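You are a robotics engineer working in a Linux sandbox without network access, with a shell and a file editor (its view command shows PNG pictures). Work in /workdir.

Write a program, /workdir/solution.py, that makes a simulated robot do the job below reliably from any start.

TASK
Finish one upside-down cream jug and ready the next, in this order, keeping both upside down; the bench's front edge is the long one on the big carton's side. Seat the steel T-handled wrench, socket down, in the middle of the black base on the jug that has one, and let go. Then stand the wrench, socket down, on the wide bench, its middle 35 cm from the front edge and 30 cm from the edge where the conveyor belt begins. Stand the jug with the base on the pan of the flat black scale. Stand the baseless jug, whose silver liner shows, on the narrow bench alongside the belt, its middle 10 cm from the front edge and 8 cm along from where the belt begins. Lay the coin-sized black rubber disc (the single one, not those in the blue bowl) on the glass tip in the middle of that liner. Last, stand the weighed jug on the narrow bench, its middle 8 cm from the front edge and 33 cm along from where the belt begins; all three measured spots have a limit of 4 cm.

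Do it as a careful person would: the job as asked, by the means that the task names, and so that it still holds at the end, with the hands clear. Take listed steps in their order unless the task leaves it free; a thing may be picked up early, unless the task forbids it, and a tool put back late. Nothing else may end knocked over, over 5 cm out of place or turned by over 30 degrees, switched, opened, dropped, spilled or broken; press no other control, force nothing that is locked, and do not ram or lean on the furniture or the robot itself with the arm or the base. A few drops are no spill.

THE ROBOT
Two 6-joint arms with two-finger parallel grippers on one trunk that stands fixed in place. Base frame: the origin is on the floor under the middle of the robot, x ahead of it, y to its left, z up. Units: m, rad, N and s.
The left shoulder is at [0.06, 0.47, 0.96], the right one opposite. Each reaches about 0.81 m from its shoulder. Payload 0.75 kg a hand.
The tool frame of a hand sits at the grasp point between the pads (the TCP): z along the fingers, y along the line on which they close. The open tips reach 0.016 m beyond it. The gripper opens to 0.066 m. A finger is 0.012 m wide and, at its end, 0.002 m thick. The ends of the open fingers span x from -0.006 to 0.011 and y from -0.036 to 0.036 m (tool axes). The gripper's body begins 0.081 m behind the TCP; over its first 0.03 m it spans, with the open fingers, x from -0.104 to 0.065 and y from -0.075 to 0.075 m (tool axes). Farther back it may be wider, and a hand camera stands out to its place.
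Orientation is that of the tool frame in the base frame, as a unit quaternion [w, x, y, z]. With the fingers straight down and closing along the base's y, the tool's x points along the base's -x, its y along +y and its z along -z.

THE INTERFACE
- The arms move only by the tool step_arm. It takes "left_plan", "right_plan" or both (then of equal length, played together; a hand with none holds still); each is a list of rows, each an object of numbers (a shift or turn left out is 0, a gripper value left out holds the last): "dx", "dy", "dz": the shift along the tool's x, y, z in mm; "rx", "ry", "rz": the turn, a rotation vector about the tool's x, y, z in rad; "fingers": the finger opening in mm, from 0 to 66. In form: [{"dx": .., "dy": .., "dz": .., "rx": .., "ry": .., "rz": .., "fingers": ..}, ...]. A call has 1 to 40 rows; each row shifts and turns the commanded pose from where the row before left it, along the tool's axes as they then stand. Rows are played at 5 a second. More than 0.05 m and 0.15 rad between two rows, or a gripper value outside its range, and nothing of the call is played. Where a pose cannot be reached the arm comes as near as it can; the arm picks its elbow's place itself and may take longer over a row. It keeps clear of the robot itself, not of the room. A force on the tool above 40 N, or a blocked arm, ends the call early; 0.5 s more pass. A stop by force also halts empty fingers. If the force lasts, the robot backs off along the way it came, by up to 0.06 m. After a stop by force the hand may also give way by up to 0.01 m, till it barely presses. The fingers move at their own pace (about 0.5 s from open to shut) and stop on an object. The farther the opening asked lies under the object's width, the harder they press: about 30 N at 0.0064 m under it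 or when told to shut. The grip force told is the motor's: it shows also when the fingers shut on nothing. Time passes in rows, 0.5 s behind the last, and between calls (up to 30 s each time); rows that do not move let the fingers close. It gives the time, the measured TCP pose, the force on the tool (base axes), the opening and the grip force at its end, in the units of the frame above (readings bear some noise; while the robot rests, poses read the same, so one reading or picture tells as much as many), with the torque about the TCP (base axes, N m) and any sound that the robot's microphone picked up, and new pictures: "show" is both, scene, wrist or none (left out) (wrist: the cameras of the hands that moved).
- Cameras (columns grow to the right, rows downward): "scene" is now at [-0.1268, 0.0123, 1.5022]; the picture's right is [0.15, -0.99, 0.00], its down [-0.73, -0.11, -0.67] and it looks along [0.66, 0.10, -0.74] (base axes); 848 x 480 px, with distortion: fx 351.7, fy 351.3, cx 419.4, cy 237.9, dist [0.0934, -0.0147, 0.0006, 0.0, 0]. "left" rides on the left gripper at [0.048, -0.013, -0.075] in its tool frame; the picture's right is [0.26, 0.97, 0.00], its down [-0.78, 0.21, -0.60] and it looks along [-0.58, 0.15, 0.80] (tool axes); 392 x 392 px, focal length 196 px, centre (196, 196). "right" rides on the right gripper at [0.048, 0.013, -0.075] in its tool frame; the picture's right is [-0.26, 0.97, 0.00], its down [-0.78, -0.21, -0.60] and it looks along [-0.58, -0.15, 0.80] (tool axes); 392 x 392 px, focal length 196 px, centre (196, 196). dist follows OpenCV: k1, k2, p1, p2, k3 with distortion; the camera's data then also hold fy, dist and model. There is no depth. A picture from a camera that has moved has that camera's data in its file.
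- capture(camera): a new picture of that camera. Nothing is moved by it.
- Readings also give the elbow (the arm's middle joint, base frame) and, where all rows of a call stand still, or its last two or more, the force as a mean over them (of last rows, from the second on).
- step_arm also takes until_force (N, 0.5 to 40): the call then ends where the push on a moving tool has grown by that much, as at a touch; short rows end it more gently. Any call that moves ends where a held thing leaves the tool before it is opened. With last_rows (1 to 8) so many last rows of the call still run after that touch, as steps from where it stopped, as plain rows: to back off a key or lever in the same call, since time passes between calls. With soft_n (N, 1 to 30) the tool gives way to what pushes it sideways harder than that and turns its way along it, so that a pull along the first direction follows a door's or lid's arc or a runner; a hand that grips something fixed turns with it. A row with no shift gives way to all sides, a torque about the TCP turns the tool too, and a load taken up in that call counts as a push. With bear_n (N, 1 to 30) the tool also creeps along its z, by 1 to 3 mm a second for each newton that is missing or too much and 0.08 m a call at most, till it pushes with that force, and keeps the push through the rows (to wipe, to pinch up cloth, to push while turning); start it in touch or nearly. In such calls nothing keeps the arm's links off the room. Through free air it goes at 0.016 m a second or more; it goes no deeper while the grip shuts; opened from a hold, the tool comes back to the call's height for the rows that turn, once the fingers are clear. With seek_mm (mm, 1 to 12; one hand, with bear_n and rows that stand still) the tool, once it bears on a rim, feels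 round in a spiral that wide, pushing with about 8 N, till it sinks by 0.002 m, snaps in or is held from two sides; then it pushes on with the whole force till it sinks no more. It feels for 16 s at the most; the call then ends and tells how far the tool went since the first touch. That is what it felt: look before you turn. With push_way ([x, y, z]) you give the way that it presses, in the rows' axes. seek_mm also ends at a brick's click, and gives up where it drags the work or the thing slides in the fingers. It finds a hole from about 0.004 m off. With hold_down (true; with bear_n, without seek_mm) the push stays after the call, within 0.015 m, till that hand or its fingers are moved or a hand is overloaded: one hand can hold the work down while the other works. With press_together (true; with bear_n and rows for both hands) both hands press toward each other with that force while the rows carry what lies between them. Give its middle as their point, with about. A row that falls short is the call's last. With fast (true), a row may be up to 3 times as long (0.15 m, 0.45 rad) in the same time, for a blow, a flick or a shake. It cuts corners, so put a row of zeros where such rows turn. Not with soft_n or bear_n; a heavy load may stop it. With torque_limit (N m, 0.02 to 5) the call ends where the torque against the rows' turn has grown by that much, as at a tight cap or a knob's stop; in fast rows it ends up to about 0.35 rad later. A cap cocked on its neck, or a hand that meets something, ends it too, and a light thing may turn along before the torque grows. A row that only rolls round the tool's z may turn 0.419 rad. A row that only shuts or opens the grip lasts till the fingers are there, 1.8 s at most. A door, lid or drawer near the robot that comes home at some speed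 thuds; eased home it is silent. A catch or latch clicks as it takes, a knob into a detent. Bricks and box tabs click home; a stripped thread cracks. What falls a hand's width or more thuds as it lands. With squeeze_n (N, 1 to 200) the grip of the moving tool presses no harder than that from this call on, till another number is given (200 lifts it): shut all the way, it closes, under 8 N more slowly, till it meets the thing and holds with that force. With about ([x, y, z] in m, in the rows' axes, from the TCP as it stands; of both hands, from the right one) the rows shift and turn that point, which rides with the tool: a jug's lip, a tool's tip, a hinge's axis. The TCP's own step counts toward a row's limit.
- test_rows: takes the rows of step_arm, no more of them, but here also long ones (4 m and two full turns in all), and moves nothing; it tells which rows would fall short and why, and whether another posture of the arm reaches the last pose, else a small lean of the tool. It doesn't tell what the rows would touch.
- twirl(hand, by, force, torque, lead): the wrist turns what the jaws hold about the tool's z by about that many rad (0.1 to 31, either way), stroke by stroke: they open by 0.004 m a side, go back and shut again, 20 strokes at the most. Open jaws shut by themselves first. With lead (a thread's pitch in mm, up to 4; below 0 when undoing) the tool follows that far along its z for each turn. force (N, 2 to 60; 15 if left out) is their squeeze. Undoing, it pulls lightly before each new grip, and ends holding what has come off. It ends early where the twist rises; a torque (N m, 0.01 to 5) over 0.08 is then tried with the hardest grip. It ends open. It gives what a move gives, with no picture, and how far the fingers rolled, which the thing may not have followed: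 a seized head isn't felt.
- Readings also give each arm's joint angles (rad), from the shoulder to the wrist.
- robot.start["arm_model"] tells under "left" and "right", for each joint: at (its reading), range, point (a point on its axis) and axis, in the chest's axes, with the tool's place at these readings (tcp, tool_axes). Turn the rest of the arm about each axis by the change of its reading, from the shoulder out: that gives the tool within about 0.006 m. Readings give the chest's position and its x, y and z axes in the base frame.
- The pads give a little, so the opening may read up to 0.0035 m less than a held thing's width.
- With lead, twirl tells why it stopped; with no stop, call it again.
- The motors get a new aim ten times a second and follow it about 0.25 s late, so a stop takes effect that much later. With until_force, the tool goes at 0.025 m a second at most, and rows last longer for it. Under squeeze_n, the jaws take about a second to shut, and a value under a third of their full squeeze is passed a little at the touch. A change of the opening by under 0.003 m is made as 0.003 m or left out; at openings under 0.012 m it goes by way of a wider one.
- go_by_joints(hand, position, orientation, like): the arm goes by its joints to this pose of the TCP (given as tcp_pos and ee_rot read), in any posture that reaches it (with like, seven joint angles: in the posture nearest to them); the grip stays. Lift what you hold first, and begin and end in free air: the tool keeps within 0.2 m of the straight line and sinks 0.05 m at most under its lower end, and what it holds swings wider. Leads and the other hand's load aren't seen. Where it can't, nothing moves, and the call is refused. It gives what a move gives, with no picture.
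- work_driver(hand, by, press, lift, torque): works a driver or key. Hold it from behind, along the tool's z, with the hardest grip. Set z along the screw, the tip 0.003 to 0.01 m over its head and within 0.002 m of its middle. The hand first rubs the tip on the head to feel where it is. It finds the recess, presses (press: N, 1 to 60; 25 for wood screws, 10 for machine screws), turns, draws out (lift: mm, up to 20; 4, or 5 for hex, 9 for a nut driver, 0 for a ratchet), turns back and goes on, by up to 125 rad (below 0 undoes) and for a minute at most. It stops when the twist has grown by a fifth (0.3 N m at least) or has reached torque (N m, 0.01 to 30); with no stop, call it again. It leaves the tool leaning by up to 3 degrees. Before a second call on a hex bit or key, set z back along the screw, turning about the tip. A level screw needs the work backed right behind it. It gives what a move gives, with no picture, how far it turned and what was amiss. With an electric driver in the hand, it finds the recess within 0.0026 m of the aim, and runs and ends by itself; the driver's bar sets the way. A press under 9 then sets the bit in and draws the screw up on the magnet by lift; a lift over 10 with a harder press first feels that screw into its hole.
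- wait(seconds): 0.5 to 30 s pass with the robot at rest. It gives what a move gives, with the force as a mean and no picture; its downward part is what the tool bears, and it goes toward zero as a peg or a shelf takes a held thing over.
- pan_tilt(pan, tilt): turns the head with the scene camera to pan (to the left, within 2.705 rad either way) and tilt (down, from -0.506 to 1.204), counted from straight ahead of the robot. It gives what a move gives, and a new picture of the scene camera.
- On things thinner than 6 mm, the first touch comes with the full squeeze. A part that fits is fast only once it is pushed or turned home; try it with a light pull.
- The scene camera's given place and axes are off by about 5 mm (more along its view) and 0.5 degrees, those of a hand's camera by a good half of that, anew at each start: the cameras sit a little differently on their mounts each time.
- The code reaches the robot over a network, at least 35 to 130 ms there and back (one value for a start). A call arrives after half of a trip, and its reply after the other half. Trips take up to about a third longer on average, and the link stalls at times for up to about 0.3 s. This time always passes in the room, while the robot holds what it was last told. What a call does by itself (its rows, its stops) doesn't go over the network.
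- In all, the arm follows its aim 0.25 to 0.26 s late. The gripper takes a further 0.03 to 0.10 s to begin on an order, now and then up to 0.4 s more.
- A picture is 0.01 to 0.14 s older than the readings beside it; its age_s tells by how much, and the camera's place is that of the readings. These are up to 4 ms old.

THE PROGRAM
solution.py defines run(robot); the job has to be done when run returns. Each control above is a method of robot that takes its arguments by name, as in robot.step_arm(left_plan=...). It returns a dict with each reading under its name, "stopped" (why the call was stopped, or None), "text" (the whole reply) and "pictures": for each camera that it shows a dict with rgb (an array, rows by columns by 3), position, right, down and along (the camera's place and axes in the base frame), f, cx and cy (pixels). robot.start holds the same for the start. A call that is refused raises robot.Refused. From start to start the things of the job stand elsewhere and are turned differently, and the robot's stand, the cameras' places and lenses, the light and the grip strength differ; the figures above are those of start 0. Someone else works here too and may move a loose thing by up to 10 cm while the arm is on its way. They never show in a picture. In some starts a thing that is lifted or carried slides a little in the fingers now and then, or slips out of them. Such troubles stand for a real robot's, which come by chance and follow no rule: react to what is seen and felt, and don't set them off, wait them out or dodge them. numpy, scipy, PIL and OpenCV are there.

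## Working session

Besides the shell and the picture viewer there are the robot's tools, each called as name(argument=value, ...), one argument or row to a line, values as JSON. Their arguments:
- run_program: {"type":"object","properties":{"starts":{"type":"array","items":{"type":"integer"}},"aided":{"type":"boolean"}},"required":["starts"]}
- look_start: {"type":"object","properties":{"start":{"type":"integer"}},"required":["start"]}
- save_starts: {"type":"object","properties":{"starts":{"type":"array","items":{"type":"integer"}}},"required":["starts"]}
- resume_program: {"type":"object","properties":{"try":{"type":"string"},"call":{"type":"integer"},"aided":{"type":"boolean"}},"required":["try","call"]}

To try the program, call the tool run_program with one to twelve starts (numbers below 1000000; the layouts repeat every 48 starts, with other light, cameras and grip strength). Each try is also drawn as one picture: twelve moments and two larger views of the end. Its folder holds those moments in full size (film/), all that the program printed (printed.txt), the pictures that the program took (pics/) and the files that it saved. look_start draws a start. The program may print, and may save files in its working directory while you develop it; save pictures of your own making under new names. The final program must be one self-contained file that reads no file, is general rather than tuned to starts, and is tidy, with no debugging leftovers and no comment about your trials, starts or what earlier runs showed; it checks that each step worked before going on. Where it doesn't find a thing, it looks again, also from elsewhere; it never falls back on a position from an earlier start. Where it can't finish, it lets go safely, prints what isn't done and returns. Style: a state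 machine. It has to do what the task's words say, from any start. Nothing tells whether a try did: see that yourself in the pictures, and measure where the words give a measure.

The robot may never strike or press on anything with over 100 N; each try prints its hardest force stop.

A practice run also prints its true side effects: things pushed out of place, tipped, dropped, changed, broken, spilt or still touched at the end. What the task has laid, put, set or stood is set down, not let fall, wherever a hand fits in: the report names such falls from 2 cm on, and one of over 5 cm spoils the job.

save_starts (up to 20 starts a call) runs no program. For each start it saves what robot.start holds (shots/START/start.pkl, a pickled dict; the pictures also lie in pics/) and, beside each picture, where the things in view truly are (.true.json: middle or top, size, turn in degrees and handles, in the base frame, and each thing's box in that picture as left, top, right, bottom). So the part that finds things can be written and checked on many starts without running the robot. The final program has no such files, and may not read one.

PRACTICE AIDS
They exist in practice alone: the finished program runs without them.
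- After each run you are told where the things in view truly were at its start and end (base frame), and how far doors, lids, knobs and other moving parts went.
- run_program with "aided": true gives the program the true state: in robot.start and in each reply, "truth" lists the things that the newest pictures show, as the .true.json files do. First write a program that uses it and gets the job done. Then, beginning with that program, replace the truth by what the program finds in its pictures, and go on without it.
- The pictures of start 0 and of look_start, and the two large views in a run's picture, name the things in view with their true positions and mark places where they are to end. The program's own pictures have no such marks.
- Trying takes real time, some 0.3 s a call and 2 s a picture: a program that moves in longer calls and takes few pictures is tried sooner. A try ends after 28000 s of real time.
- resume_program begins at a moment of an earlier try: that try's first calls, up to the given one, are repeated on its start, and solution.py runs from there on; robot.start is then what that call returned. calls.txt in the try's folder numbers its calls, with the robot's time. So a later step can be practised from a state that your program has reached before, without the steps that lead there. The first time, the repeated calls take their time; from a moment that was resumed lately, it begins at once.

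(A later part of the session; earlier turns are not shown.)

```bash
cd /workdir; cat src/p5*.py
```

```text
# ---------------------------------------------------------------- looking and handling

SHAPES = {"based": BasedJug(), "baseless": BaselessJug(), "stack": Stack(), "wrench": Wrench(), "disc": Disc(),
          "scale": Scale()}
JUG_OF = {"wrench": "based", "disc": "baseless"}
BENCH_HEIGHT = 0.72
GAZES = [(0.0, 0.8), (0.25, 0.7), (-0.25, 0.9)]
LOOKOUTS = [("right", 0.22, -0.3), ("right", 0.2, -0.12), ("right", 0.2, -0.48), ("left", 0.25, 0.1), ("left", 0.3, 0.32)]
# For the left hand: x, y, z, yaw and lean of poses that put the fingers before various backgrounds.
BACKDROPS = [(0.38, 0.3, 1.16, -0.5, 0.2), (0.38, 0.5, 1.2, 0.0, 1.05), (0.28, 0.52, 1.15, 0.0, 0.1),
             (0.4, 0.35, 1.16, 0.5, 0.2), (0.38, 0.5, 1.2, -0.4, 0.9), (0.42, 0.25, 1.16, -1.0, 0.4)]
HEAD_SPREAD = [0.02, 0.02, 0.015, 0.005, 0.005, 0.1]
HAND_SPREAD = [0.02, 0.02, 0.015, 0.04, 0.04, 0.06]
CLOSE_SPREAD = [0.006, 0.006, 0.004, 0.012, 0.012, 0.01]


class Cell:
    """The robot at the bench: where the things are, and how they are found, taken and set down.

    Poses are kept as the head's camera finds them; each arm adds its own offset."""

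    def __init__(self, robot):
        self.link = Link(robot)
        self.arms = {hand: Arm(self.link, hand) for hand in SIDE}
        self.bench = None
        self.things = {}           # the poses of those that no hand holds
        self.riding = {}           # the poses, in its frame, of those that were seen to lie on a jug
        self.false_leads = []      # names and poses of things that a hand did not find there
        self.tried_holds = []

    def holder(self, name):
        return next((arm for arm in self.arms.values() if arm.load and arm.load.name == name), None)

    def on_jug(self, name):
        return name in self.things and self.things[name].p[2] > BENCH_HEIGHT + 0.1

    def pan(self):
        return self.things["scale"] @ upright(Scale.middle + Scale.top * UP)

    # ---- the head's camera

    def head_views(self):
        """Pictures from one gaze after another, each brought in line with the bench."""
        for pan, tilt in GAZES:
            view = View(self.link.call("pan_tilt", pan=pan, tilt=tilt)["pictures"]["scene"])
            near = self.bench or upright((0.33, 0.0, BENCH_HEIGHT))
            extent = (0.03, 0.03, 0.0) if self.bench else (0.2, 0.32, 0.0)
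            seen = find(view, Bench(), near, extent, [0.02, 0.02, 0.0005, 0.002, 0.002, 0.05])
            if seen:
                self.bench = self.bench or upright(seen.pose.p, seen.pose.yaw())
                view.pose = self.bench @ upright(seen.pose.p, seen.pose.yaw()).inverse() @ view.pose
                yield view

    def unblocked(self, view, name, pose, offset=0.0):
        """The view less the things that may hide the named one at the pose, and less its lookalikes."""
        def distance(key, at):
            return length(at.put(SHAPES[key].top * UP) - view.pose.p)

        others = [(key, at.shifted(offset)) for key, at in self.things.items() if key != name]
        hiding = [(SHAPES[key], at) for key, at in others
                  if at.p[2] + SHAPES[key].top > pose.p[2] + 0.05 and distance(key, at) < distance(name, pose)]
        leads = [at.shifted(offset) for key, at in self.false_leads if key == name]
        lookalikes = [(SHAPES[name], at) for at in leads if sum(length(at.p - other.p) < 0.02 for other in leads) > 1]
        return view.without(*hiding, *lookalikes)

    def spot_in(self, view, name, near, extent, swing):
        """The pose of a thing in the head's picture, slid along the line of sight to the height of near."""
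        shape, view = SHAPES[name], self.unblocked(view, name, near)
        seen = find(view, shape, near, (*extent, 0), HEAD_SPREAD, swing, 5 if extent[0] > 0.1 else 2)
        if not seen or seen.share < 0.55:
            return None
        middle, eye = seen.pose.put(shape.top / 2 * UP), view.pose.p
        middle = eye + (middle - eye) * (near.p[2] + shape.top / 2 - eye[2]) / (middle[2] - eye[2])
        if any(SHAPES[key].gap(at.local(middle)) < -0.025 for key, at in self.things.items() if key != name):
            return None
        return upright(middle - shape.top / 2 * UP, seen.pose.yaw())

    def spot(self, view, name):
        """Looks where the thing was left, and then all over the bench."""
        places = [(self.things[name], (0.03, 0.03), 0.2)] if name in self.things and not self.on_jug(name) else []
        if name == "wrench" and "based" in self.things:
            places.append((self.things["based"].shifted(BasedJug.SEAT * UP), (0.02, 0.02), np.pi))
        if name == "based" and "scale" in self.things:
            places.append((self.pan(), (0.04, 0.04), np.pi))
        places.append((self.bench @ upright((0.24, 0.0, 0.0)), (0.24, 0.48 if name == "disc" else 0.56), np.pi))
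        for place in places:
            pose = self.spot_in(view, name, *place)
            if pose:
                self.things[name] = pose
                return True
        return False

    def survey(self, *needed):
        """Finds the tall things and the needed ones anew; what the head misses, the hands look for."""
        self.park()
        missing = [name for name in SHAPES if (name in needed or SHAPES[name].top > 0.05)
                   and not self.holder(name) and name not in self.riding]
        for view in self.head_views():
            missing = [name for name in missing if not self.spot(view, name)]
            if not set(missing) & set(needed):
                break
        if not self.bench:
            raise Trouble("the bench is not in sight")
        for name in set(missing) & set(needed):
            self.hunt(name)
        for name, pose in self.riding.items():
            self.things[name] = self.things[JUG_OF[name]] @ pose

    # ---- the hands' cameras

    def calibrate(self, arm):
        """Measures the camera's mount against the fingers, which show best in a blend of several pictures."""
        pictures, sightings, side = [arm.picture()], [], SIDE[arm.hand]
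        stated = arm.read_pose().inverse() @ camera_of(pictures[0])
        for x, y, z, yaw, lean in BACKDROPS:
            self.travel(arm, fingers_down((x, y * side, z), yaw * side, lean))
            newest = arm.picture()
            sightings += [find_fingers([newest, *others], stated, arm.width())
                          for count in range(3) for others in combinations(pictures, count)]
            pictures.append(newest)
            best = max(sightings, key=Sighting.merit)
            if best.share > 0.9:
                break
        if best.share < 0.7:
            raise Trouble(f"the {arm.hand} camera does not show the fingers")
        arm.mount = best.pose.inverse() @ stated

    def vantage(self, arm, tool, point, distance):
        """A pose like the tool's from which the point shows above the fingers."""
        toward, options = unit(np.cross(tool.R[:, 2], (point - arm.shoulder) * [1, 1, 0])), []
        for lean, share in grid([0.0, 0.15, 0.3, 0.45], [1.0, 0.85, 0.7]):
            R = turn(lean * toward) @ tool.R
            pose = Pose(point - R @ (arm.mount.p + share * distance * np.array([-0.17, 0.0, 1.0])), R)
            cost = arm.strain(pose) + 4 * lean + 8 * (1 - share)
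            if cost < 12 and self.room(arm, arm.solve(pose)) > 0.015:
                options.append((-cost, pose))
        return leading(options, 1)[0] if options else backed(tool, 0.09)

    def hunt(self, name):
        """Looks for a thing from above, from one place after another."""
        for hand, *place in LOOKOUTS:
            arm = self.arms[hand]
            near = (self.bench @ upright((*place, 0.0))).shifted(arm.offset)
            self.park(but=arm)
            self.travel(arm, self.vantage(arm, fingers_down(near.p, -0.3 * SIDE[hand], 0.15), near.p, 0.46))
            view = self.unblocked(arm.look(), name, near, arm.offset)
            seen = find(view, SHAPES[name], near, (0.15, 0.15, 0), HAND_SPREAD, np.pi, 5)
            if seen and seen.share > 0.55:
                pose = seen.pose if name == "disc" else arm.level(seen.pose)
                self.things[name] = upright((*(pose.p - arm.offset)[:2], BENCH_HEIGHT), pose.yaw())
                return
        self.false_leads.clear()
        raise Trouble(f"the {name} is not to be found")

    def measure(self, arm, name, extent, view=None):
        """The pose of a thing as this hand finds it, up to extent from where it is thought to be.

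        What lies on a jug is measured together with that jug."""
        view = self.unblocked(view or arm.look(), name, self.things[name].shifted(arm.offset), arm.offset)
        if arm.load:
            view = view.without((arm.load.shape, arm.tool() @ arm.load.pose))
        if name not in self.riding:
            return self.locate(arm, name, SHAPES[name], extent, view)
        shape = WrenchedJug(self.riding[name]) if name == "wrench" else BaselessJug()
        pose = self.locate(arm, JUG_OF[name], shape, extent, view) @ self.riding[name]
        self.things[name] = pose.shifted(-arm.offset)
        return pose

    def locate(self, arm, name, shape, extent, view):
        """Finds an upright thing in a hand's picture and corrects that arm's offset.

        It also corrects the skew where all of the thing shows large: the disc from near, the others from afar."""
        near, far, is_disc = self.things[name].shifted(arm.offset), extent > 0.02, name == "disc"
        spread, swaying = np.array(HAND_SPREAD if far else CLOSE_SPREAD), far and not is_disc
        if not isinstance(shape, Jug):
            spread[3:] = np.maximum(spread[3:], [0.07, 0.07, 0.05] if is_disc else [0.04, 0.04, 0.05])
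        extents = (extent, extent, 0.018 if swaying else min(extent, 0.01))
        seen = find(view, shape, near, extents, spread, 0.12 * far, 3 if far else 2, 0.07 * swaying)
        if not seen:
            self.false_leads += [(name, self.things[name])] * (far and is_disc)
            raise Trouble(f"the {name} is not where it was")
        pose = arm.level(seen.pose) if far != is_disc else seen.pose.turned(-seen.pose.tilt(), seen.pose.put(shape.top * UP))
        arm.offset = pose.p - self.things[name].p
        self.things[name] = upright(self.things[name].p, pose.yaw())
        return pose

    def check_load(self, arm, view=None, in_seat=False):
        """Makes sure that the hand still holds its load, and measures how that sits in the fingers."""
        load, tool = arm.load, arm.tool()
        if not arm.holds():
            raise Trouble(f"the {load.name} has slipped from the fingers")
        seen = find_held(view or arm.look(), load.shape.in_seat() if in_seat else load.shape, tool, tool @ load.pose)
        if seen.share > 0.58 and seen.count >= 15:
            pose = tool.inverse() @ seen.pose
            is_askew = length((load.hold.tool @ pose).tilt()) > load.hold.play
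            arm.load = load._replace(pose=load.pose if is_askew else pose, is_askew=is_askew)

    # ---- getting about

    def clearance(self, points, but=None):
        rooms = [SHAPES[name].room(pose.local(points)).min() for name, pose in self.things.items() if name != but]
        return min([*rooms, points[:, 2].min() - BENCH_HEIGHT + 0.01])

    def room(self, arm, q):
        """The least distance of the arm, its fingers and its load from the things and the bench."""
        tool = arm.tool(q)
        points = [arm.body(q), tool.put(grid([0.004], [-0.04, 0.0, 0.04], [0.016, -0.03]))]
        if arm.load:
            points.append((tool @ arm.load.pose).put(arm.load.shape.skin()))
        return self.clearance(np.vstack(points) - arm.offset)

    def raised(self, arm, q, height, least):
        """Joint angles with the tool lifted to a height, and drawn in by least or as far as the reach needs."""
        tool = arm.tool(q)
        inward = unit((arm.shoulder - tool.p) * [1, 1, 0])
        for d in np.arange(least, 0.26, 0.02) if height > tool.p[2] else ():
            high = arm.solve(tool.shifted((height - tool.p[2]) * UP + d * inward), q)
            if margin(high) > 0.06 and arm.stretch(high) < (max(0.54, arm.stretch(q) - 0.005) if arm.load else 0.57):
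                return high
        return q

    def routes(self, arm, start, end):
        """Lists of joint angles that lead from start to end, the lowest first, each with the room that it may lack."""
        if arm.is_laden() and arm.reach(start) > 0.62 and end[1] > start[1]:
            yield [start, np.r_[end[0], start[1:]], end], 0.018    # so far out, the shoulder can hardly lift a load
        low = max(arm.tool(q).p[2] for q in (start, end)) + 0.03
        heights = [(0, 0), (0, low), (low, low), (0, HIGH), (HIGH, 0), (HIGH, HIGH), (HIGH + 0.08, HIGH + 0.08)]
        for (out, home), inward in product(heights, (0.0, 0.06, 0.12)):
            yield [start, self.raised(arm, start, out, inward), self.raised(arm, end, home, inward), end], 0.0

    def travel(self, arm, goal, then=None):
        """Goes to a pose in free air, over the things if they are in the way, in a posture that suits the next."""
        start, end, routes = arm.joints(), arm.solve(goal, arm.solve(then or goal)), []
        if margin(end) < 0.01:
            raise Trouble(f"the {arm.hand} arm cannot reach {np.round(goal.p, 2)}")
        for stops, allowed in self.routes(arm, start, end):
            path = [start] + [q for a, b in zip(stops, stops[1:]) if a is not b
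                              for q in arm.swung(a, b, 0.16 if arm.load else 0.25)]
            rooms, places = np.array([self.room(arm, q) for q in path]), np.array([arm.tool(q).p for q in path])
            from_ends = [rooms[k] - 0.004 + 0.15 * length(places - places[k]) for k in (0, -1)]
            routes.append(((np.minimum(np.minimum(*from_ends), 0.035) - rooms).max(), len(routes), path[1:]))
            if routes[-1][0] <= allowed:
                break
        lack, _, path = min(routes)
        if lack > 0.02:
            raise Trouble(f"the {arm.hand} arm has no free way")
        arm.swing(path, fingers=WIDE_OPEN if not arm.load and rooms[0] > 0.01 else None)

    def park(self, but=None):
        for arm in self.arms.values():
            rest = fingers_down((0.28, 0.52 * SIDE[arm.hand], 1.15), 0.0, 0.1)
            if arm.load:
                rest = Pose(rest.p, turn(wrap(-bearing(-arm.tool().R[:, 0])) * UP) @ arm.tool().R)
            if arm is not but and length(arm.tool().p - rest.p) > 0.04:
                self.travel(arm, rest)

    # ---- taking and setting down

    def choose(self, name, goals):
        """The arm, hold and goal that suit best, or None. The goals come as (pose, cost)."""
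        pose, options = self.things[name], []
        for arm in self.arms.values():
            tried = [hold.tool for *who, hold in self.tried_holds if who == [arm, name]]
            for hold in HOLDS[name]:
                tool = pose.shifted(arm.offset) @ hold.tool
                cost = hold.cost + arm.strain(tool) + 15 * abs(tool.R[2, 1] - hold.tool.R[2, 1])
                if cost < 14:
                    cost += 0.3 * arm.strain(backed(tool, 0.07)) + 0.3 * arm.strain(tool.shifted(0.04 * UP))
                if cost < 14:
                    cost += 0.5 * min(sum(length(turn_of(other.R.T @ hold.tool.R)) < 0.3 for other in tried), 3)
                    options.append((cost + self.crowding(arm, tool, name), arm, hold))
        best, choice = 28.0, None
        for cost, arm, hold in sorted(options, key=lambda option: option[0]):
            for goal, extra in goals:
                if cost + extra < best:
                    total = cost + extra + self.placing_cost(arm, goal.shifted(arm.offset) @ hold.tool, name, best - cost - extra)
                    if total < best:
                        best, choice = total, (arm, hold, goal)
        return choice

    def placing_cost(self, arm, tool, name, enough=np.inf):
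        cost = arm.strain(tool) + 0.3 * arm.strain(tool.shifted(0.04 * UP))
        return cost + 0.3 * arm.strain(backed(tool, 0.06)) + self.crowding(arm, tool, name) if cost < enough else cost

    def crowding(self, arm, tool, name):
        room = self.clearance(arm.body(arm.solve(tool)) - arm.offset, name)
        return np.inf if room < 0.006 else 100 * max(0.035 - room, 0)

    def take(self, arm, name, hold):
        shape, pose = SHAPES[name], self.things[name].shifted(arm.offset)
        self.tried_holds.append((arm, name, hold))
        self.park(but=arm)
        distance = 0.27 if isinstance(shape, Jug) else 0.22
        self.travel(arm, self.vantage(arm, pose @ hold.tool, pose.put(shape.top * UP), distance))
        pose = self.measure(arm, name, 0.04)
        self.travel(arm, backed(pose @ hold.tool, 0.06), then=pose @ hold.tool)
        pose = self.measure(arm, name, 0.012)
        arm.move(backed(pose @ hold.tool, 0.04), fingers=hold.opening)
        if name == "disc":
            pose = self.straddle_disc(arm, hold)
        else:
            arm.settle(backed(pose @ hold.tool, 0.04), 0.003)
            arm.move(backed(pose @ hold.tool, 0.008), speed=0.05)
            arm.settle(pose @ hold.tool, 0.002)
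            arm.relax()
        held = arm.tool().inverse() @ pose
        width = arm.grip(0.0, hold.force)
        if not hold.widths[0] <= width <= hold.widths[1]:
            raise Trouble(f"the fingers did not shut on the {name} as they should")
        held = held.shifted((hold.tool.inverse().p - held.p) * LEFT + (name == "disc") * 0.0012 * held.R[:, 2])
        arm.load = Load(name, shape.gripped(width, held.R[1]), hold, held, pose, width, arm.sag.copy())
        self.things.pop(name)
        self.riding.pop(name, None)

    def straddle_disc(self, arm, hold):
        """Stands the open fingers' tips beside the disc, on what it lies on; gives the disc's pose."""
        pose = self.measure(arm, "disc", 0.008)
        for press in (0.008, 0.009, 0.01, 0.011):
            arm.move((pose @ hold.tool).shifted(0.012 * UP), speed=0.04)
            arm.move((pose @ hold.tool).shifted(0.005 * UP), speed=0.03)
            arm.send([arm.aim.shifted(-press * UP)])
            arm.relax()
            pose = self.measure(arm, "disc", 0.006)
            back, aside, deep = (pose @ hold.tool).local(arm.tool().p)
            if -0.003 < back < 0.002 and abs(aside) < 0.0025 and deep > -0.0008:
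                break
        return pose

    def holding(self, arm, pose):
        """The tool's pose that puts the load at the given one."""
        return pose @ arm.load.pose.inverse()

    def lift(self, arm, height):
        origin = arm.load.origin
        arm.rise(height)
        self.check_load(arm)
        lack = origin.p[2] + height - (arm.tool() @ arm.load.pose).p[2]
        if isinstance(arm.load.shape, Jug):
            arm.move(self.holding(arm, upright(origin.p + height * UP, origin.yaw())), speed=0.05)
        elif lack > 0.006:
            arm.rise(lack)

    def carry(self, arm, goal):
        """Takes the load to its goal and sets it down: a jug low over the bench, the others over what is in the way."""
        goal = goal.shifted(arm.offset)
        if isinstance(arm.load.shape, Jug):
            self.glide(arm, goal, max(goal.p[2], arm.load.origin.p[2]) + 0.02)
        else:
            self.travel(arm, self.holding(arm, goal.shifted(0.04 * UP)), then=self.holding(arm, goal))
        for height in (0.02, 0.012):
            self.check_load(arm)
            arm.move(self.holding(arm, goal.shifted(height * UP)), speed=0.04)
        self.set_down(arm, 0.04)

    def glide(self, arm, goal, height):
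        """Carries the load upright and in a straight line, at the given level of its foot."""
        start = arm.tool() @ arm.load.pose
        yaw, by = start.yaw(), wrap(goal.yaw() - start.yaw())
        way = [upright((*(start.p + (goal.p - start.p) * s)[:2], height), yaw + by * s) for s in np.linspace(0, 1, 6)[1:]]
        arm.move(*[self.holding(arm, pose) for pose in way], speed=0.08)

    def set_down(self, arm, most):
        if not arm.touch_down(0.008 if isinstance(arm.load.shape, Jug) else 0.005, most):
            raise Trouble(f"nothing is under the {arm.load.name}")
        self.release(arm)

    def unload(self, arm):
        """Notes the load as standing on what is under it: its jug, the scale or the bench."""
        name, pose = arm.load.name, (arm.tool() @ arm.load.pose).shifted(-arm.offset)
        foot = np.r_[pose.p[:2], BENCH_HEIGHT]
        if name in JUG_OF and length((foot - self.things[JUG_OF[name]].p)[:2]) < Jug.RIM:
            foot[2] += SHAPES[JUG_OF[name]].SEAT
        elif "scale" in self.things and SHAPES["scale"].room(self.things["scale"].local(foot)) < 0:
            foot[2] += Scale.top
        self.things[name] = upright(foot, pose.yaw())
        arm.load, arm.sag = None, arm.load.sag

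    def release(self, arm):
        """Opens the fingers and draws them back the way they came."""
        tool, opening = arm.tool(), arm.load.hold.opening
        self.unload(arm)
        arm.relax()
        arm.grip(opening)
        arm.move(backed(tool, 0.02), speed=0.04)
        with suppress(Trouble):
            arm.move(backed(tool, 0.06))
```

```bash
cd /workdir; cat src/p6*.py; cat src/p4*.py
```

```text
# ---------------------------------------------------------------- the job

SPOTS = {"wrench": (0.35, 0.30), "baseless": (0.10, -0.08), "based": (0.08, -0.33)}
SPOT_LIMIT, HEAD_ERROR = 0.04, 0.008
SPARE_SPOTS = grid([0.07, 0.15, 0.23], np.linspace(-0.33, 0.15, 7))
SEAT_LIMITS = {"wrench": (0.004, 0.003, 0.09), "disc": (0.003, 0.005, 0.2)}    # aside, too high, leaning
MOST_TRIES = 12


class Job(Cell):
    """Each state looks whether its step is done. If so it names the next state, else it acts and looks again."""

    STEPS = {
        "prepare": "getting ready",
        "seat_wrench": "seating the wrench in the base",
        "stand_wrench": "standing the wrench on the wide bench",
        "weigh_jug": "standing the jug with the base on the scale",
        "stand_baseless": "standing the baseless jug on the narrow bench",
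        "lay_disc": "laying the disc on the glass tip",
        "stand_weighed": "standing the weighed jug on the narrow bench",
        "look_over": "making sure that all still stands",
    }

    def __init__(self, robot):
        super().__init__(robot)
        self.weighed = False

    def run(self):
        state, tries = "prepare", dict.fromkeys(self.STEPS, 0)
        while state in self.STEPS and tries[state] < MOST_TRIES:
            tries[state] += 1
            try:
                if any(arm.load for arm in self.arms.values()):
                    raise Trouble("a hand is not free")
                state = getattr(self, state)()
                if not tries.get(state):
                    self.tried_holds.clear()
            except Trouble as trouble:
                print(f"Trouble while {self.STEPS[state]}: {trouble}.")
                self.let_go()
        if state == "done":
            print("The job is done.")
        else:
            self.give_up()
            print("Not done: " + "; ".join(list(self.STEPS.values())[list(self.STEPS).index(state):]) + ".")

    # ---- the states

    def prepare(self):
        for arm in self.arms.values():
            if not arm.mount:
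                arm.reset()
                self.calibrate(arm)
                self.park(but=self.arms["right"] if arm.hand == "left" else None)
        return "seat_wrench"

    def seat_wrench(self):
        if self.is_seated("wrench"):
            return "stand_wrench"
        self.survey("based", "wrench")
        jug, wrench = self.things["based"], self.things["wrench"]
        seats = [jug @ upright(BasedJug.SEAT * UP, np.pi / 4 + k * np.pi / 2) for k in range(4)]
        goals = [(seat, 0.3 * abs(wrap(seat.yaw() - wrench.yaw())) + self.onward_strain(seat)) for seat in seats]
        arm, seat = self.fetch("wrench", goals, 0.03)
        self.persist(self.insert, arm, jug.inverse() @ seat)
        return "seat_wrench"

    def stand_wrench(self):
        if self.on_jug("wrench") and "wrench" not in self.riding:
            self.inspect("wrench", afresh=True)
        self.survey("wrench")
        if self.stands_on("wrench", self.spot_of("wrench")):
            return "weigh_jug"
        self.move_to("wrench", self.spot_of("wrench"), 0.028)
        return "stand_wrench"

    def weigh_jug(self):
        if not self.weighed:
            self.survey("based", "scale")
            self.weighed = self.stands_on("based", self.pan())
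        if self.weighed:
            return "stand_baseless"
        self.move_to("based", self.pan(), 0.04, [self.spot_of("baseless").p])
        return "weigh_jug"

    def stand_baseless(self):
        self.survey("baseless")
        if self.stands_on("baseless", self.spot_of("baseless")):
            return "lay_disc"
        later = self.spot_of("based").p
        self.move_to("baseless", self.spot_of("baseless"), 0.022, [later, later + 0.07 * LEFT])
        return "stand_baseless"

    def lay_disc(self):
        if self.is_seated("disc"):
            return "stand_weighed"
        self.survey("baseless", "disc")
        jug = self.things["baseless"]
        goals = [(upright(jug.put(BaselessJug.SEAT * UP), yaw), 0.2 * abs(yaw)) for yaw in np.arange(-12, 12) * np.pi / 12]
        arm, seat = self.fetch("disc", goals, 0.03)
        self.lay(arm, jug.inverse() @ seat)
        return "lay_disc"

    def stand_weighed(self):
        self.survey("based")
        if self.stands_on("based", self.spot_of("based")):
            return "look_over"
        self.move_to("based", self.spot_of("based"), 0.02)
        return "stand_weighed"

    def look_over(self):
        self.survey(*SPOTS)
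        for name, state in zip(SPOTS, ("stand_wrench", "stand_baseless", "stand_weighed")):
            if not self.stands_on(name, self.spot_of(name), slack=HEAD_ERROR):
                return state
        return "done"

    # ---- where things belong

    def spot_of(self, name):
        return self.bench @ upright((*SPOTS[name], 0.0))

    def middle_of(self, name, place):
        """The point of a thing that belongs over the place: on the pan, that is the jug's axis."""
        return SHAPES[name].middle if place.p[2] < BENCH_HEIGHT + 0.005 else np.zeros(3)

    def stands_on(self, name, place, slack=0.0):
        miss = self.things[name].put(self.middle_of(name, place)) - place.p
        return length(miss[:2]) < SPOT_LIMIT - HEAD_ERROR - length(SHAPES[name].middle) + slack and abs(miss[2]) < 0.05

    def goals(self, name, start, place, later=()):
        """The poses that put a thing on a place, with their costs in turning, crowding and blocking later places."""
        shape, goals = SHAPES[name], []
        is_jug = isinstance(shape, Jug)
        for by in np.linspace(-1.8, 1.8, 19) if is_jug else np.arange(-12, 12) * np.pi / 12:
            goal = upright(place.p, start.yaw() + by) @ upright(-self.middle_of(name, place))
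            way = [upright(start.p + (goal.p - start.p) * s, start.yaw() + by * s) for s in (0.25, 0.5, 0.75)] * is_jug
            room = min(self.clearance(pose.put(shape.skin()) + 0.045 * UP, name) for pose in [*way, goal])
            blocking = sum(max(0.13 - length((goal.put(0.13 * AHEAD) - point)[:2]), 0) for point in later)
            if room > 0.002:
                goals.append((goal, (0.6 if is_jug else 0.1) * abs(by) + 150 * max(0.025 - room, 0) + 20 * blocking))
        return goals

    def spare_goals(self, name, start):
        """The poses on free bench at which a thing may be left for a while, with their costs."""
        goals = []
        for inward, along in SPARE_SPOTS:
            place = self.bench @ upright((inward, along, 0.0))
            room = self.clearance(place.p + np.outer([0.2], UP), name)
            free = self.clearance(place.put(SHAPES[name].skin()) + 0.005 * UP, name) > 0.012
            if free and ("scale" in self.things or inward < 0.1) and length(place.p - start.p) > 0.05:
                goals += [(goal, cost + 60 * max(0.12 - room, 0) + 4 * abs(along))
                          for goal, cost in self.goals(name, start, place)]
        return goals

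    def onward_strain(self, seat):
        """How hard it would be for the left hand to take the wrench from this seat."""
        return min(6.0, *(self.arms["left"].strain(seat @ hold.tool) + hold.cost for hold in HOLDS["wrench"]))

    # ---- moving them

    def fetch(self, name, goals, height):
        """Takes and lifts a thing so that it can go to one of the goals; gives the arm and that goal."""
        choice = self.choose(name, goals)
        chosen = choice or self.choose(name, self.spare_goals(name, self.things[name]))
        if not chosen:
            raise Trouble(f"no hand can take the {name} where it has to go")
        arm, hold, goal = chosen
        self.take(arm, name, hold)
        self.lift(arm, height)
        if not choice:
            self.carry(arm, goal)
            raise Trouble(f"the {name} had to be set down elsewhere for a better hold")
        return arm, goal

    def move_to(self, name, place, height, later=()):
        self.persist(self.carry, *self.fetch(name, self.goals(name, self.things[name], place, later), height))

    def persist(self, action, arm, target):
        """Tries an action with a load again while that is still held, after a new look at the things."""
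        for _ in range(2):
            try:
                return action(arm, target)
            except Trouble as trouble:
                if not arm.holds():
                    raise
                print(f"Trouble with the {arm.load.name}: {trouble}.")
                with suppress(Overload):
                    arm.rise(0.02)
                if action != self.carry:
                    self.survey(JUG_OF[arm.load.name])
        return action(arm, target)

    def compare(self, arm, seat, extent=0.004, in_seat=False):
        """Measures the load and its jug in one picture; gives the seat's pose, and the load's in the seat's frame."""
        view = arm.look()
        self.check_load(arm, view, in_seat)
        if arm.load.is_askew:
            raise Trouble(f"the {arm.load.name} sits askew in the fingers")
        seat = self.measure(arm, JUG_OF[arm.load.name], extent, view) @ seat
        return seat, seat.inverse() @ arm.tool() @ arm.load.pose

    def steer(self, arm, seat, height, speed=0.04):
        """Moves the load to a height over its seat, which is given in the jug's frame."""
        jug = self.things[JUG_OF[arm.load.name]].shifted(arm.offset)
        arm.move(self.holding(arm, jug @ seat @ upright(height * UP)), speed=speed)

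    def hover(self, arm, seat, lip):
        """Steers the load by the camera till it hangs true over its seat's lip; gives the way from there to the seat."""
        self.steer(arm, seat, lip + 0.007)
        for _ in range(10):
            place, miss = self.compare(arm, seat)
            way = place.R @ -miss.p
            if length(way[:2]) > 0.005 or not 0.002 < miss.p[2] - lip < 0.014 or length(turn_of(miss.R)) > 0.035:
                self.steer(arm, seat, lip + 0.007)
            elif length(way[:2]) > 0.001:
                arm.inch(way * [1, 1, 0])
            else:
                return way
        raise Trouble(f"the {arm.load.name} does not come to rest over its seat")

    def offer(self, arm, seat, lip, attempt=0):
        """Lowers the load into its seat, a little beside the last attempt; gives its pose in the seat's frame."""
        if attempt:
            arm.rise(0.01)
        aim = seat @ upright(0.0007 * np.sqrt(attempt) * heading(2.4 * attempt))
        arm.inch(self.hover(arm, aim, lip) + 0.002 * UP, lip - 0.001)
        return self.compare(arm, seat, in_seat=True)[1]

    def insert(self, arm, seat):
        """Steers the held wrench into the base and lets it go."""
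        over = self.holding(arm, self.things["based"].shifted(arm.offset) @ seat @ upright(0.045 * UP))
        self.travel(arm, over.shifted(over.R @ [-0.012, 0.05 * SIDE[arm.hand], 0.0]), then=over)
        self.compare(arm, seat, 0.04)
        self.steer(arm, seat, 0.03, speed=0.06)
        for attempt in range(8):
            miss = self.offer(arm, seat, BasedJug.LIP, attempt)
            if miss.p[2] + Wrench.OUTER * length(miss.tilt()) < BasedJug.LIP - 0.003:
                arm.touch_down(0.004, 0.012)
                return self.release(arm)
        raise Trouble("the wrench does not go into the base")

    def lay(self, arm, seat):
        """Steers the held disc onto the glass tip and lets it go."""
        jug = self.things["baseless"].shifted(arm.offset)
        tool = self.holding(arm, jug @ seat)
        self.travel(arm, self.vantage(arm, tool, jug.put(Jug.top * UP), 0.25), then=tool)
        self.compare(arm, seat, 0.04)
        self.steer(arm, seat, 0.045, speed=0.08)
        self.compare(arm, seat, 0.012)
        self.steer(arm, seat, 0.025)
        if self.offer(arm, seat, BaselessJug.LIP).p[2] > BaselessJug.LIP - 0.001:
            raise Trouble("the disc does not go onto the tip")
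        self.release(arm)

    def inspect(self, name, afresh):
        """Looks how a thing lies on its jug, from where the hand is or afresh; gives its pose in the seat's frame."""
        under, height = JUG_OF[name], SHAPES[JUG_OF[name]].SEAT * UP
        self.riding.pop(name, None)
        if afresh:
            self.survey(under)
        point = self.things[under].put(height)
        arm = min(self.arms.values(), key=lambda arm: length((arm.shoulder if afresh else arm.tool().p) - point))
        if afresh:
            above = fingers_down(point, bearing(point - arm.shoulder), 0.2)
            self.travel(arm, self.vantage(arm, above, point + arm.offset, 0.18 if name == "disc" else 0.21))
        with suppress(Trouble):
            view = arm.look()
            jug = self.measure(arm, under, 0.04 if afresh else 0.012, view)
            seat = upright(jug.put(height), self.things[name].yaw())
            seen = find_resting(view, SHAPES[name], seat)
            if seen.share > 0.6 and seen.count > 35:
                self.riding[name], self.things[name] = jug.inverse() @ seen.pose, seen.pose.shifted(-arm.offset)
                return seat.inverse() @ seen.pose
        return None

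    def is_seated(self, name):
        for afresh in (False, True):
            miss = self.on_jug(name) and self.inspect(name, afresh)
            if miss and np.all(np.array([length(miss.p[:2]), miss.p[2], length(miss.tilt())]) < SEAT_LIMITS[name]):
                self.riding[name] = upright(self.riding[name].p - miss.p[2] * UP, self.riding[name].yaw())
                return True
        return False

    def let_go(self):
        """Sets down what a hand still holds on free bench, and frees the hands."""
        self.riding.clear()
        for arm in self.arms.values():
            with suppress(Trouble):
                if arm.holds() and arm.load.name in JUG_OF:
                    arm.rise(0.03)
            for goal in self.refuges(arm) if arm.holds() else ():
                if arm.holds():
                    with suppress(Trouble):
                        self.carry(arm, goal)
            with suppress(Trouble):
                if arm.load and not arm.holds():
                    self.unload(arm)
                if not arm.load and arm.tool().p[2] < HIGH:
                    arm.grip(max(arm.width(), 0.04))
                    arm.move(backed(arm.tool(), 0.05), speed=0.06)
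                    arm.reset()

    def refuges(self, arm):
        """The best poses at which this hand can leave its load."""
        name, origin = arm.load.name, arm.load.origin.shifted(-arm.offset)
        now = (arm.tool() @ arm.load.pose).shifted(-arm.offset)
        goals = self.spare_goals(name, now)
        if name == "wrench":
            goals += self.goals(name, now, self.spot_of(name))
        if origin.p[2] < BENCH_HEIGHT + 0.05:
            goals.append((upright(origin.p, origin.yaw()), -5.0))
        costs = [(cost + self.placing_cost(arm, self.holding(arm, goal.shifted(arm.offset)), name), goal)
                 for goal, cost in goals]
        return leading([(-cost, goal) for cost, goal in costs if cost < np.inf], 3)

    def give_up(self):
        """Lowers what could not be put aside where it is, and takes the hands away."""
        for arm in self.arms.values():
            if arm.holds():
                with suppress(Trouble):
                    self.set_down(arm, 0.4)
        with suppress(Trouble):
            self.park()


def run(robot):
    Job(robot).run()


# ---------------------------------------------------------------- ways of holding the things

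class Hold(NamedTuple):
    tool: Pose       # in the thing's frame
    opening: float   # of the fingers on the way in and out
    widths: tuple    # least and most that they may read when shut on it
    cost: float
    force: float = 200.0
    play: float = np.pi    # how far the thing may swing in it and still be handled well


class Load(NamedTuple):
    name: str
    shape: Shape
    hold: Hold
    pose: Pose       # in the tool's frame
    origin: Pose     # where it was taken
    width: float     # of the fingers on it
    sag: np.ndarray  # of the arm without it
    is_askew: bool = False


def backed(tool, distance):
    return tool.shifted(-distance * tool.R[:, 2])


def pinch(point, yaw, lean, x=0.004):
    """Fingers down with their tips at the point: the tips' middle, or the place x on them."""
    tool = fingers_down(point, yaw, lean)
    return tool.shifted(-tool.R @ [x, 0.0, 0.016])


def wrench_holds():
    """On the rod: from above at its middle, or from the side next to the socket."""
    for yaw in (0.0, np.pi):
        for lean in (0.25, 0.35, 0.5):
            tool = fingers_down(Wrench.ROD_HEIGHT * UP, yaw, lean)
            yield Hold(tool.shifted(-tool.R @ [0.002, 0.0, -0.005]), 0.03, (0.004, 0.012), 2 * abs(lean - 0.35))
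        for side, slant, lean in grid([1, -1], np.linspace(-0.45, 0.45, 7), [1.0, 1.1, 1.2, 1.3]):
            rod, z = heading(yaw), fingers_down(np.zeros(3), yaw + side * np.pi / 2 + slant, lean).R[:, 2]
            y = unit(np.cross(rod, z))
            tool = Pose(0.055 * rod + Wrench.ROD_HEIGHT * UP + 0.003 * z, np.column_stack([np.cross(y, z), y, z]))
            yield Hold(tool, 0.04, (0.004, 0.012), 2 + 2 * abs(slant) + 6 * abs(1.2 - lean))


def rim_holds(radius, depth, azimuths, opening, widths):
    """Across a ring or a wall, the fingers leaning along it."""
    for azimuth, side, lean in grid(azimuths, [1, -1], [0.0, 0.15, 0.3, 0.45, 0.6]):
        tool = pinch(radius * heading(azimuth) + depth * UP, azimuth + side * np.pi / 2, lean)
        yield Hold(tool, opening, widths, 10 * (lean - 0.1) ** 2)


def disc_holds():
    """Lightly across its rim, for the rubber gives, with the tips' lower corners beside its middle."""
    for yaw, lean in grid(np.arange(24) * np.pi / 12, [0.1, 0.2, 0.3, 0.45, 0.6]):
        yield Hold(pinch(np.zeros(3), yaw, lean, 0.008), 0.042, (0.019, 0.031), 12 * (lean - 0.22) ** 2, 5.0, 0.24)


HOLDS = {
    "wrench": list(wrench_holds()),
    "based": list(rim_holds(0.048, BasedJug.SEAT + 0.003, [np.pi / 4 + k * np.pi / 2 + d for k in range(4)
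                                                             for d in (-0.3, 0.0, 0.3)], 0.044, (0.017, 0.027))),
    "baseless": list(rim_holds(0.074, Jug.top - 0.03, np.arange(1, 16) * np.pi / 8, 0.036, (0.0012, 0.008))),
    "disc": list(disc_holds()),
}
```

```bash
cd /workdir; cat /tmp/t.py; cat /tmp/r.py; ls /tmp/*.py; ./py /tmp/t.py 032_start10 left 70 100 | cut -c1-200
```

```text
import sys
from moves import *
def torques(C,q,r,h):
    T=C.forward(q); F=np.array(r[h+'_wrist_force']); M=np.array(r[h+'_ft_torque']); out=[]
    for e in np.eye(6):
        P=C.forward(q+1e-5*e); out.append((F@(P.p-T.p)+M@turn_of(P.R@T.R.T))/1e-5)
    return np.array(out)
if __name__=='__main__':
  run,h=sys.argv[1:3]; L=rec.load('/workdir/runs/'+run); C=Chain(h)
  for m in moves(run):
    if m['h']==h and int(sys.argv[3])<=m['n']<=int(sys.argv[4]):
        print(m['n'],'dq',(m['q']-m['q0'])[1:3]*1000,'lag',(m['q']-m['c'][-1])[[1,2,4]]*1000,'tau',torques(C,m['q'],L[m['n']][2],h)[[1,2,4]].round(2).tolist(),'F',m['F'],'s %.3f r %.2f'%(C.stretch(m['q']),length((m['p']-C.shoulder)[:2])),'g',m['g'])
import sys; sys.path.insert(0,'/workdir/dev')
from replay import *
run,lo,hi=sys.argv[1],int(sys.argv[2]),int(sys.argv[3])
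def hook(m,J,F):
    f=m.Arm.send
    def send(a,poses,*p,**k):
        if lo<=F.n+1<=hi and poses:
            q=a.joints(); print(F.n+1,'q',np.degrees(q).round(1),'lag',(a.lag()*1000).round(),'mid',(a.friction(q)[0]*1000).round(),'half',(a.friction(q)[1]*1000).round())
            for P in poses[:int(sys.argv[4])]: print('     ',((a.inverse(P,q)-q)*1000).round())
        return f(a,poses,*p,**k)
    m.Arm.send=send
    g=m.Cell.routes
    def routes(s,arm,start,end):
        for r,al in g(s,arm,start,end):
            if lo<=F.n+1<=hi: print('route',[np.degrees(x).round().tolist() for x in r[1:]],al)
            yield r,al
    m.Cell.routes=routes
replay(run,hi+1,hook=hook)
/tmp/a.py
/tmp/b.py
/tmp/c.py
/tmp/crop.py
/tmp/d.py
/tmp/drift.py
/tmp/dt.py
/tmp/e1.py
/tmp/e2.py
/tmp/fk.py
/tmp/half.py
/tmp/hd.py
/tmp/i.py
/tmp/lift.py
/tmp/m.py
/tmp/m2.py
/tmp/names.py
/tmp/r.py
/tmp/rs.py
/tmp/s.py
/tmp/t.py
/tmp/t1.py
/tmp/t10.py
/tmp/t11.py
/tmp/t12.py
/tmp/t2.py
/tmp/t3.py
/tmp/t4.py
/tmp/t5.py
/tmp/t6.py
/tmp/t7.py
/tmp/t8.py
/tmp/t9.py
/tmp/tip.py
/tmp/v.py
/tmp/w.py
70 dq [0. 0.] lag [2.2 9.  5.5] tau [-2.19, -0.17, 0.82] F [-1.2  5.9  2.8] s 0.435 r 0.57 g 0.0
71 dq [ 370. -463.] lag [ 5.8 15.3  0.2] tau [-1.51, 2.64, 1.97] F [-1.1 18.4 -0.4] s 0.520 r 0.66 g 0.0
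72 dq [ 2. -2.] lag [ 7.8 13.3  0.2] tau [-2.0, 2.1, 1.66] F [-1.6 17.4  0.4] s 0.520 r 0.66 g 0.0
73 dq [  80. -104.] lag [ 2.  22.8  8.2] tau [-1.45, 2.62, 2.23] F [-4.5 18.4  0.1] s 0.536 r 0.68 g 0.0
74 dq [ 119. -175.] lag [-1.6 28.3 -4.8] tau [-1.32, 2.95, 2.4] F [-5.4 22.9 -0.5] s 0.558 r 0.71 g 0.1
75 dq [ 45. -71.] lag [ 7.8 12.8 -0.2] tau [-1.13, 2.86, 2.32] F [-4.8 23.7 -1. ] s 0.566 r 0.72 g 0.0
76 dq [ 0. -4.] lag [31.1  6.2  6.6] tau [2.36, 3.07, 1.43] F [-0.7 10.7 -4.6] s 0.567 r 0.72 g 0.1
77 dq [ 0. -2.] lag [31.1  4.2  9.6] tau [-1.07, 1.12, 1.19] F [-1.2 12.7 -0.1] s 0.567 r 0.72 g 32.5
78 dq [  0. -85.] lag [85.4 14.3  1. ] tau [10.63, 5.47, 0.18] F [  2.3  -8.8 -14.2] s 0.576 r 0.72 g 32.3
79 dq [0. 0.] lag [52.9  9.8  3.5] tau [4.29, 0.1, -1.59] F [  3.5 -18.6  -3.5] s 0.576 r 0.72 g 33.3
80 dq [0. 0.] lag [52.9  9.8  3.5] tau [4.05, 1.24, -0.71] F [ 2.1 -8.9 -4.8] s 0.576 r 0.72 g 33.1
87 dq [0. 2.] lag [19.7  0.7  4.8] tau [1.76, -1.56, -2.23] F [  4.3 -20.1   1.2] s 0.585 r 0.72 g 33.1
88 dq [ 0. -2.] lag [49.   9.   6.2] tau [8.26, 3.95, -0.03] F [  2.2  -9.4 -10.4] s 0.585 r 0.72 g 32.8
94 dq [  0. -10.] lag [ 3.  -3.1 10.9] tau [0.56, 0.25, 0.17] F [ 0.2 -1.3 -0.3] s 0.594 r 0.71 g 32.6
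95 dq [ 0. -9.] lag [40.1 -3.1  4.7] tau [7.48, 5.38, 2.01] F [ -1.8   5.9 -12.7] s 0.595 r 0.71 g 33.0
```

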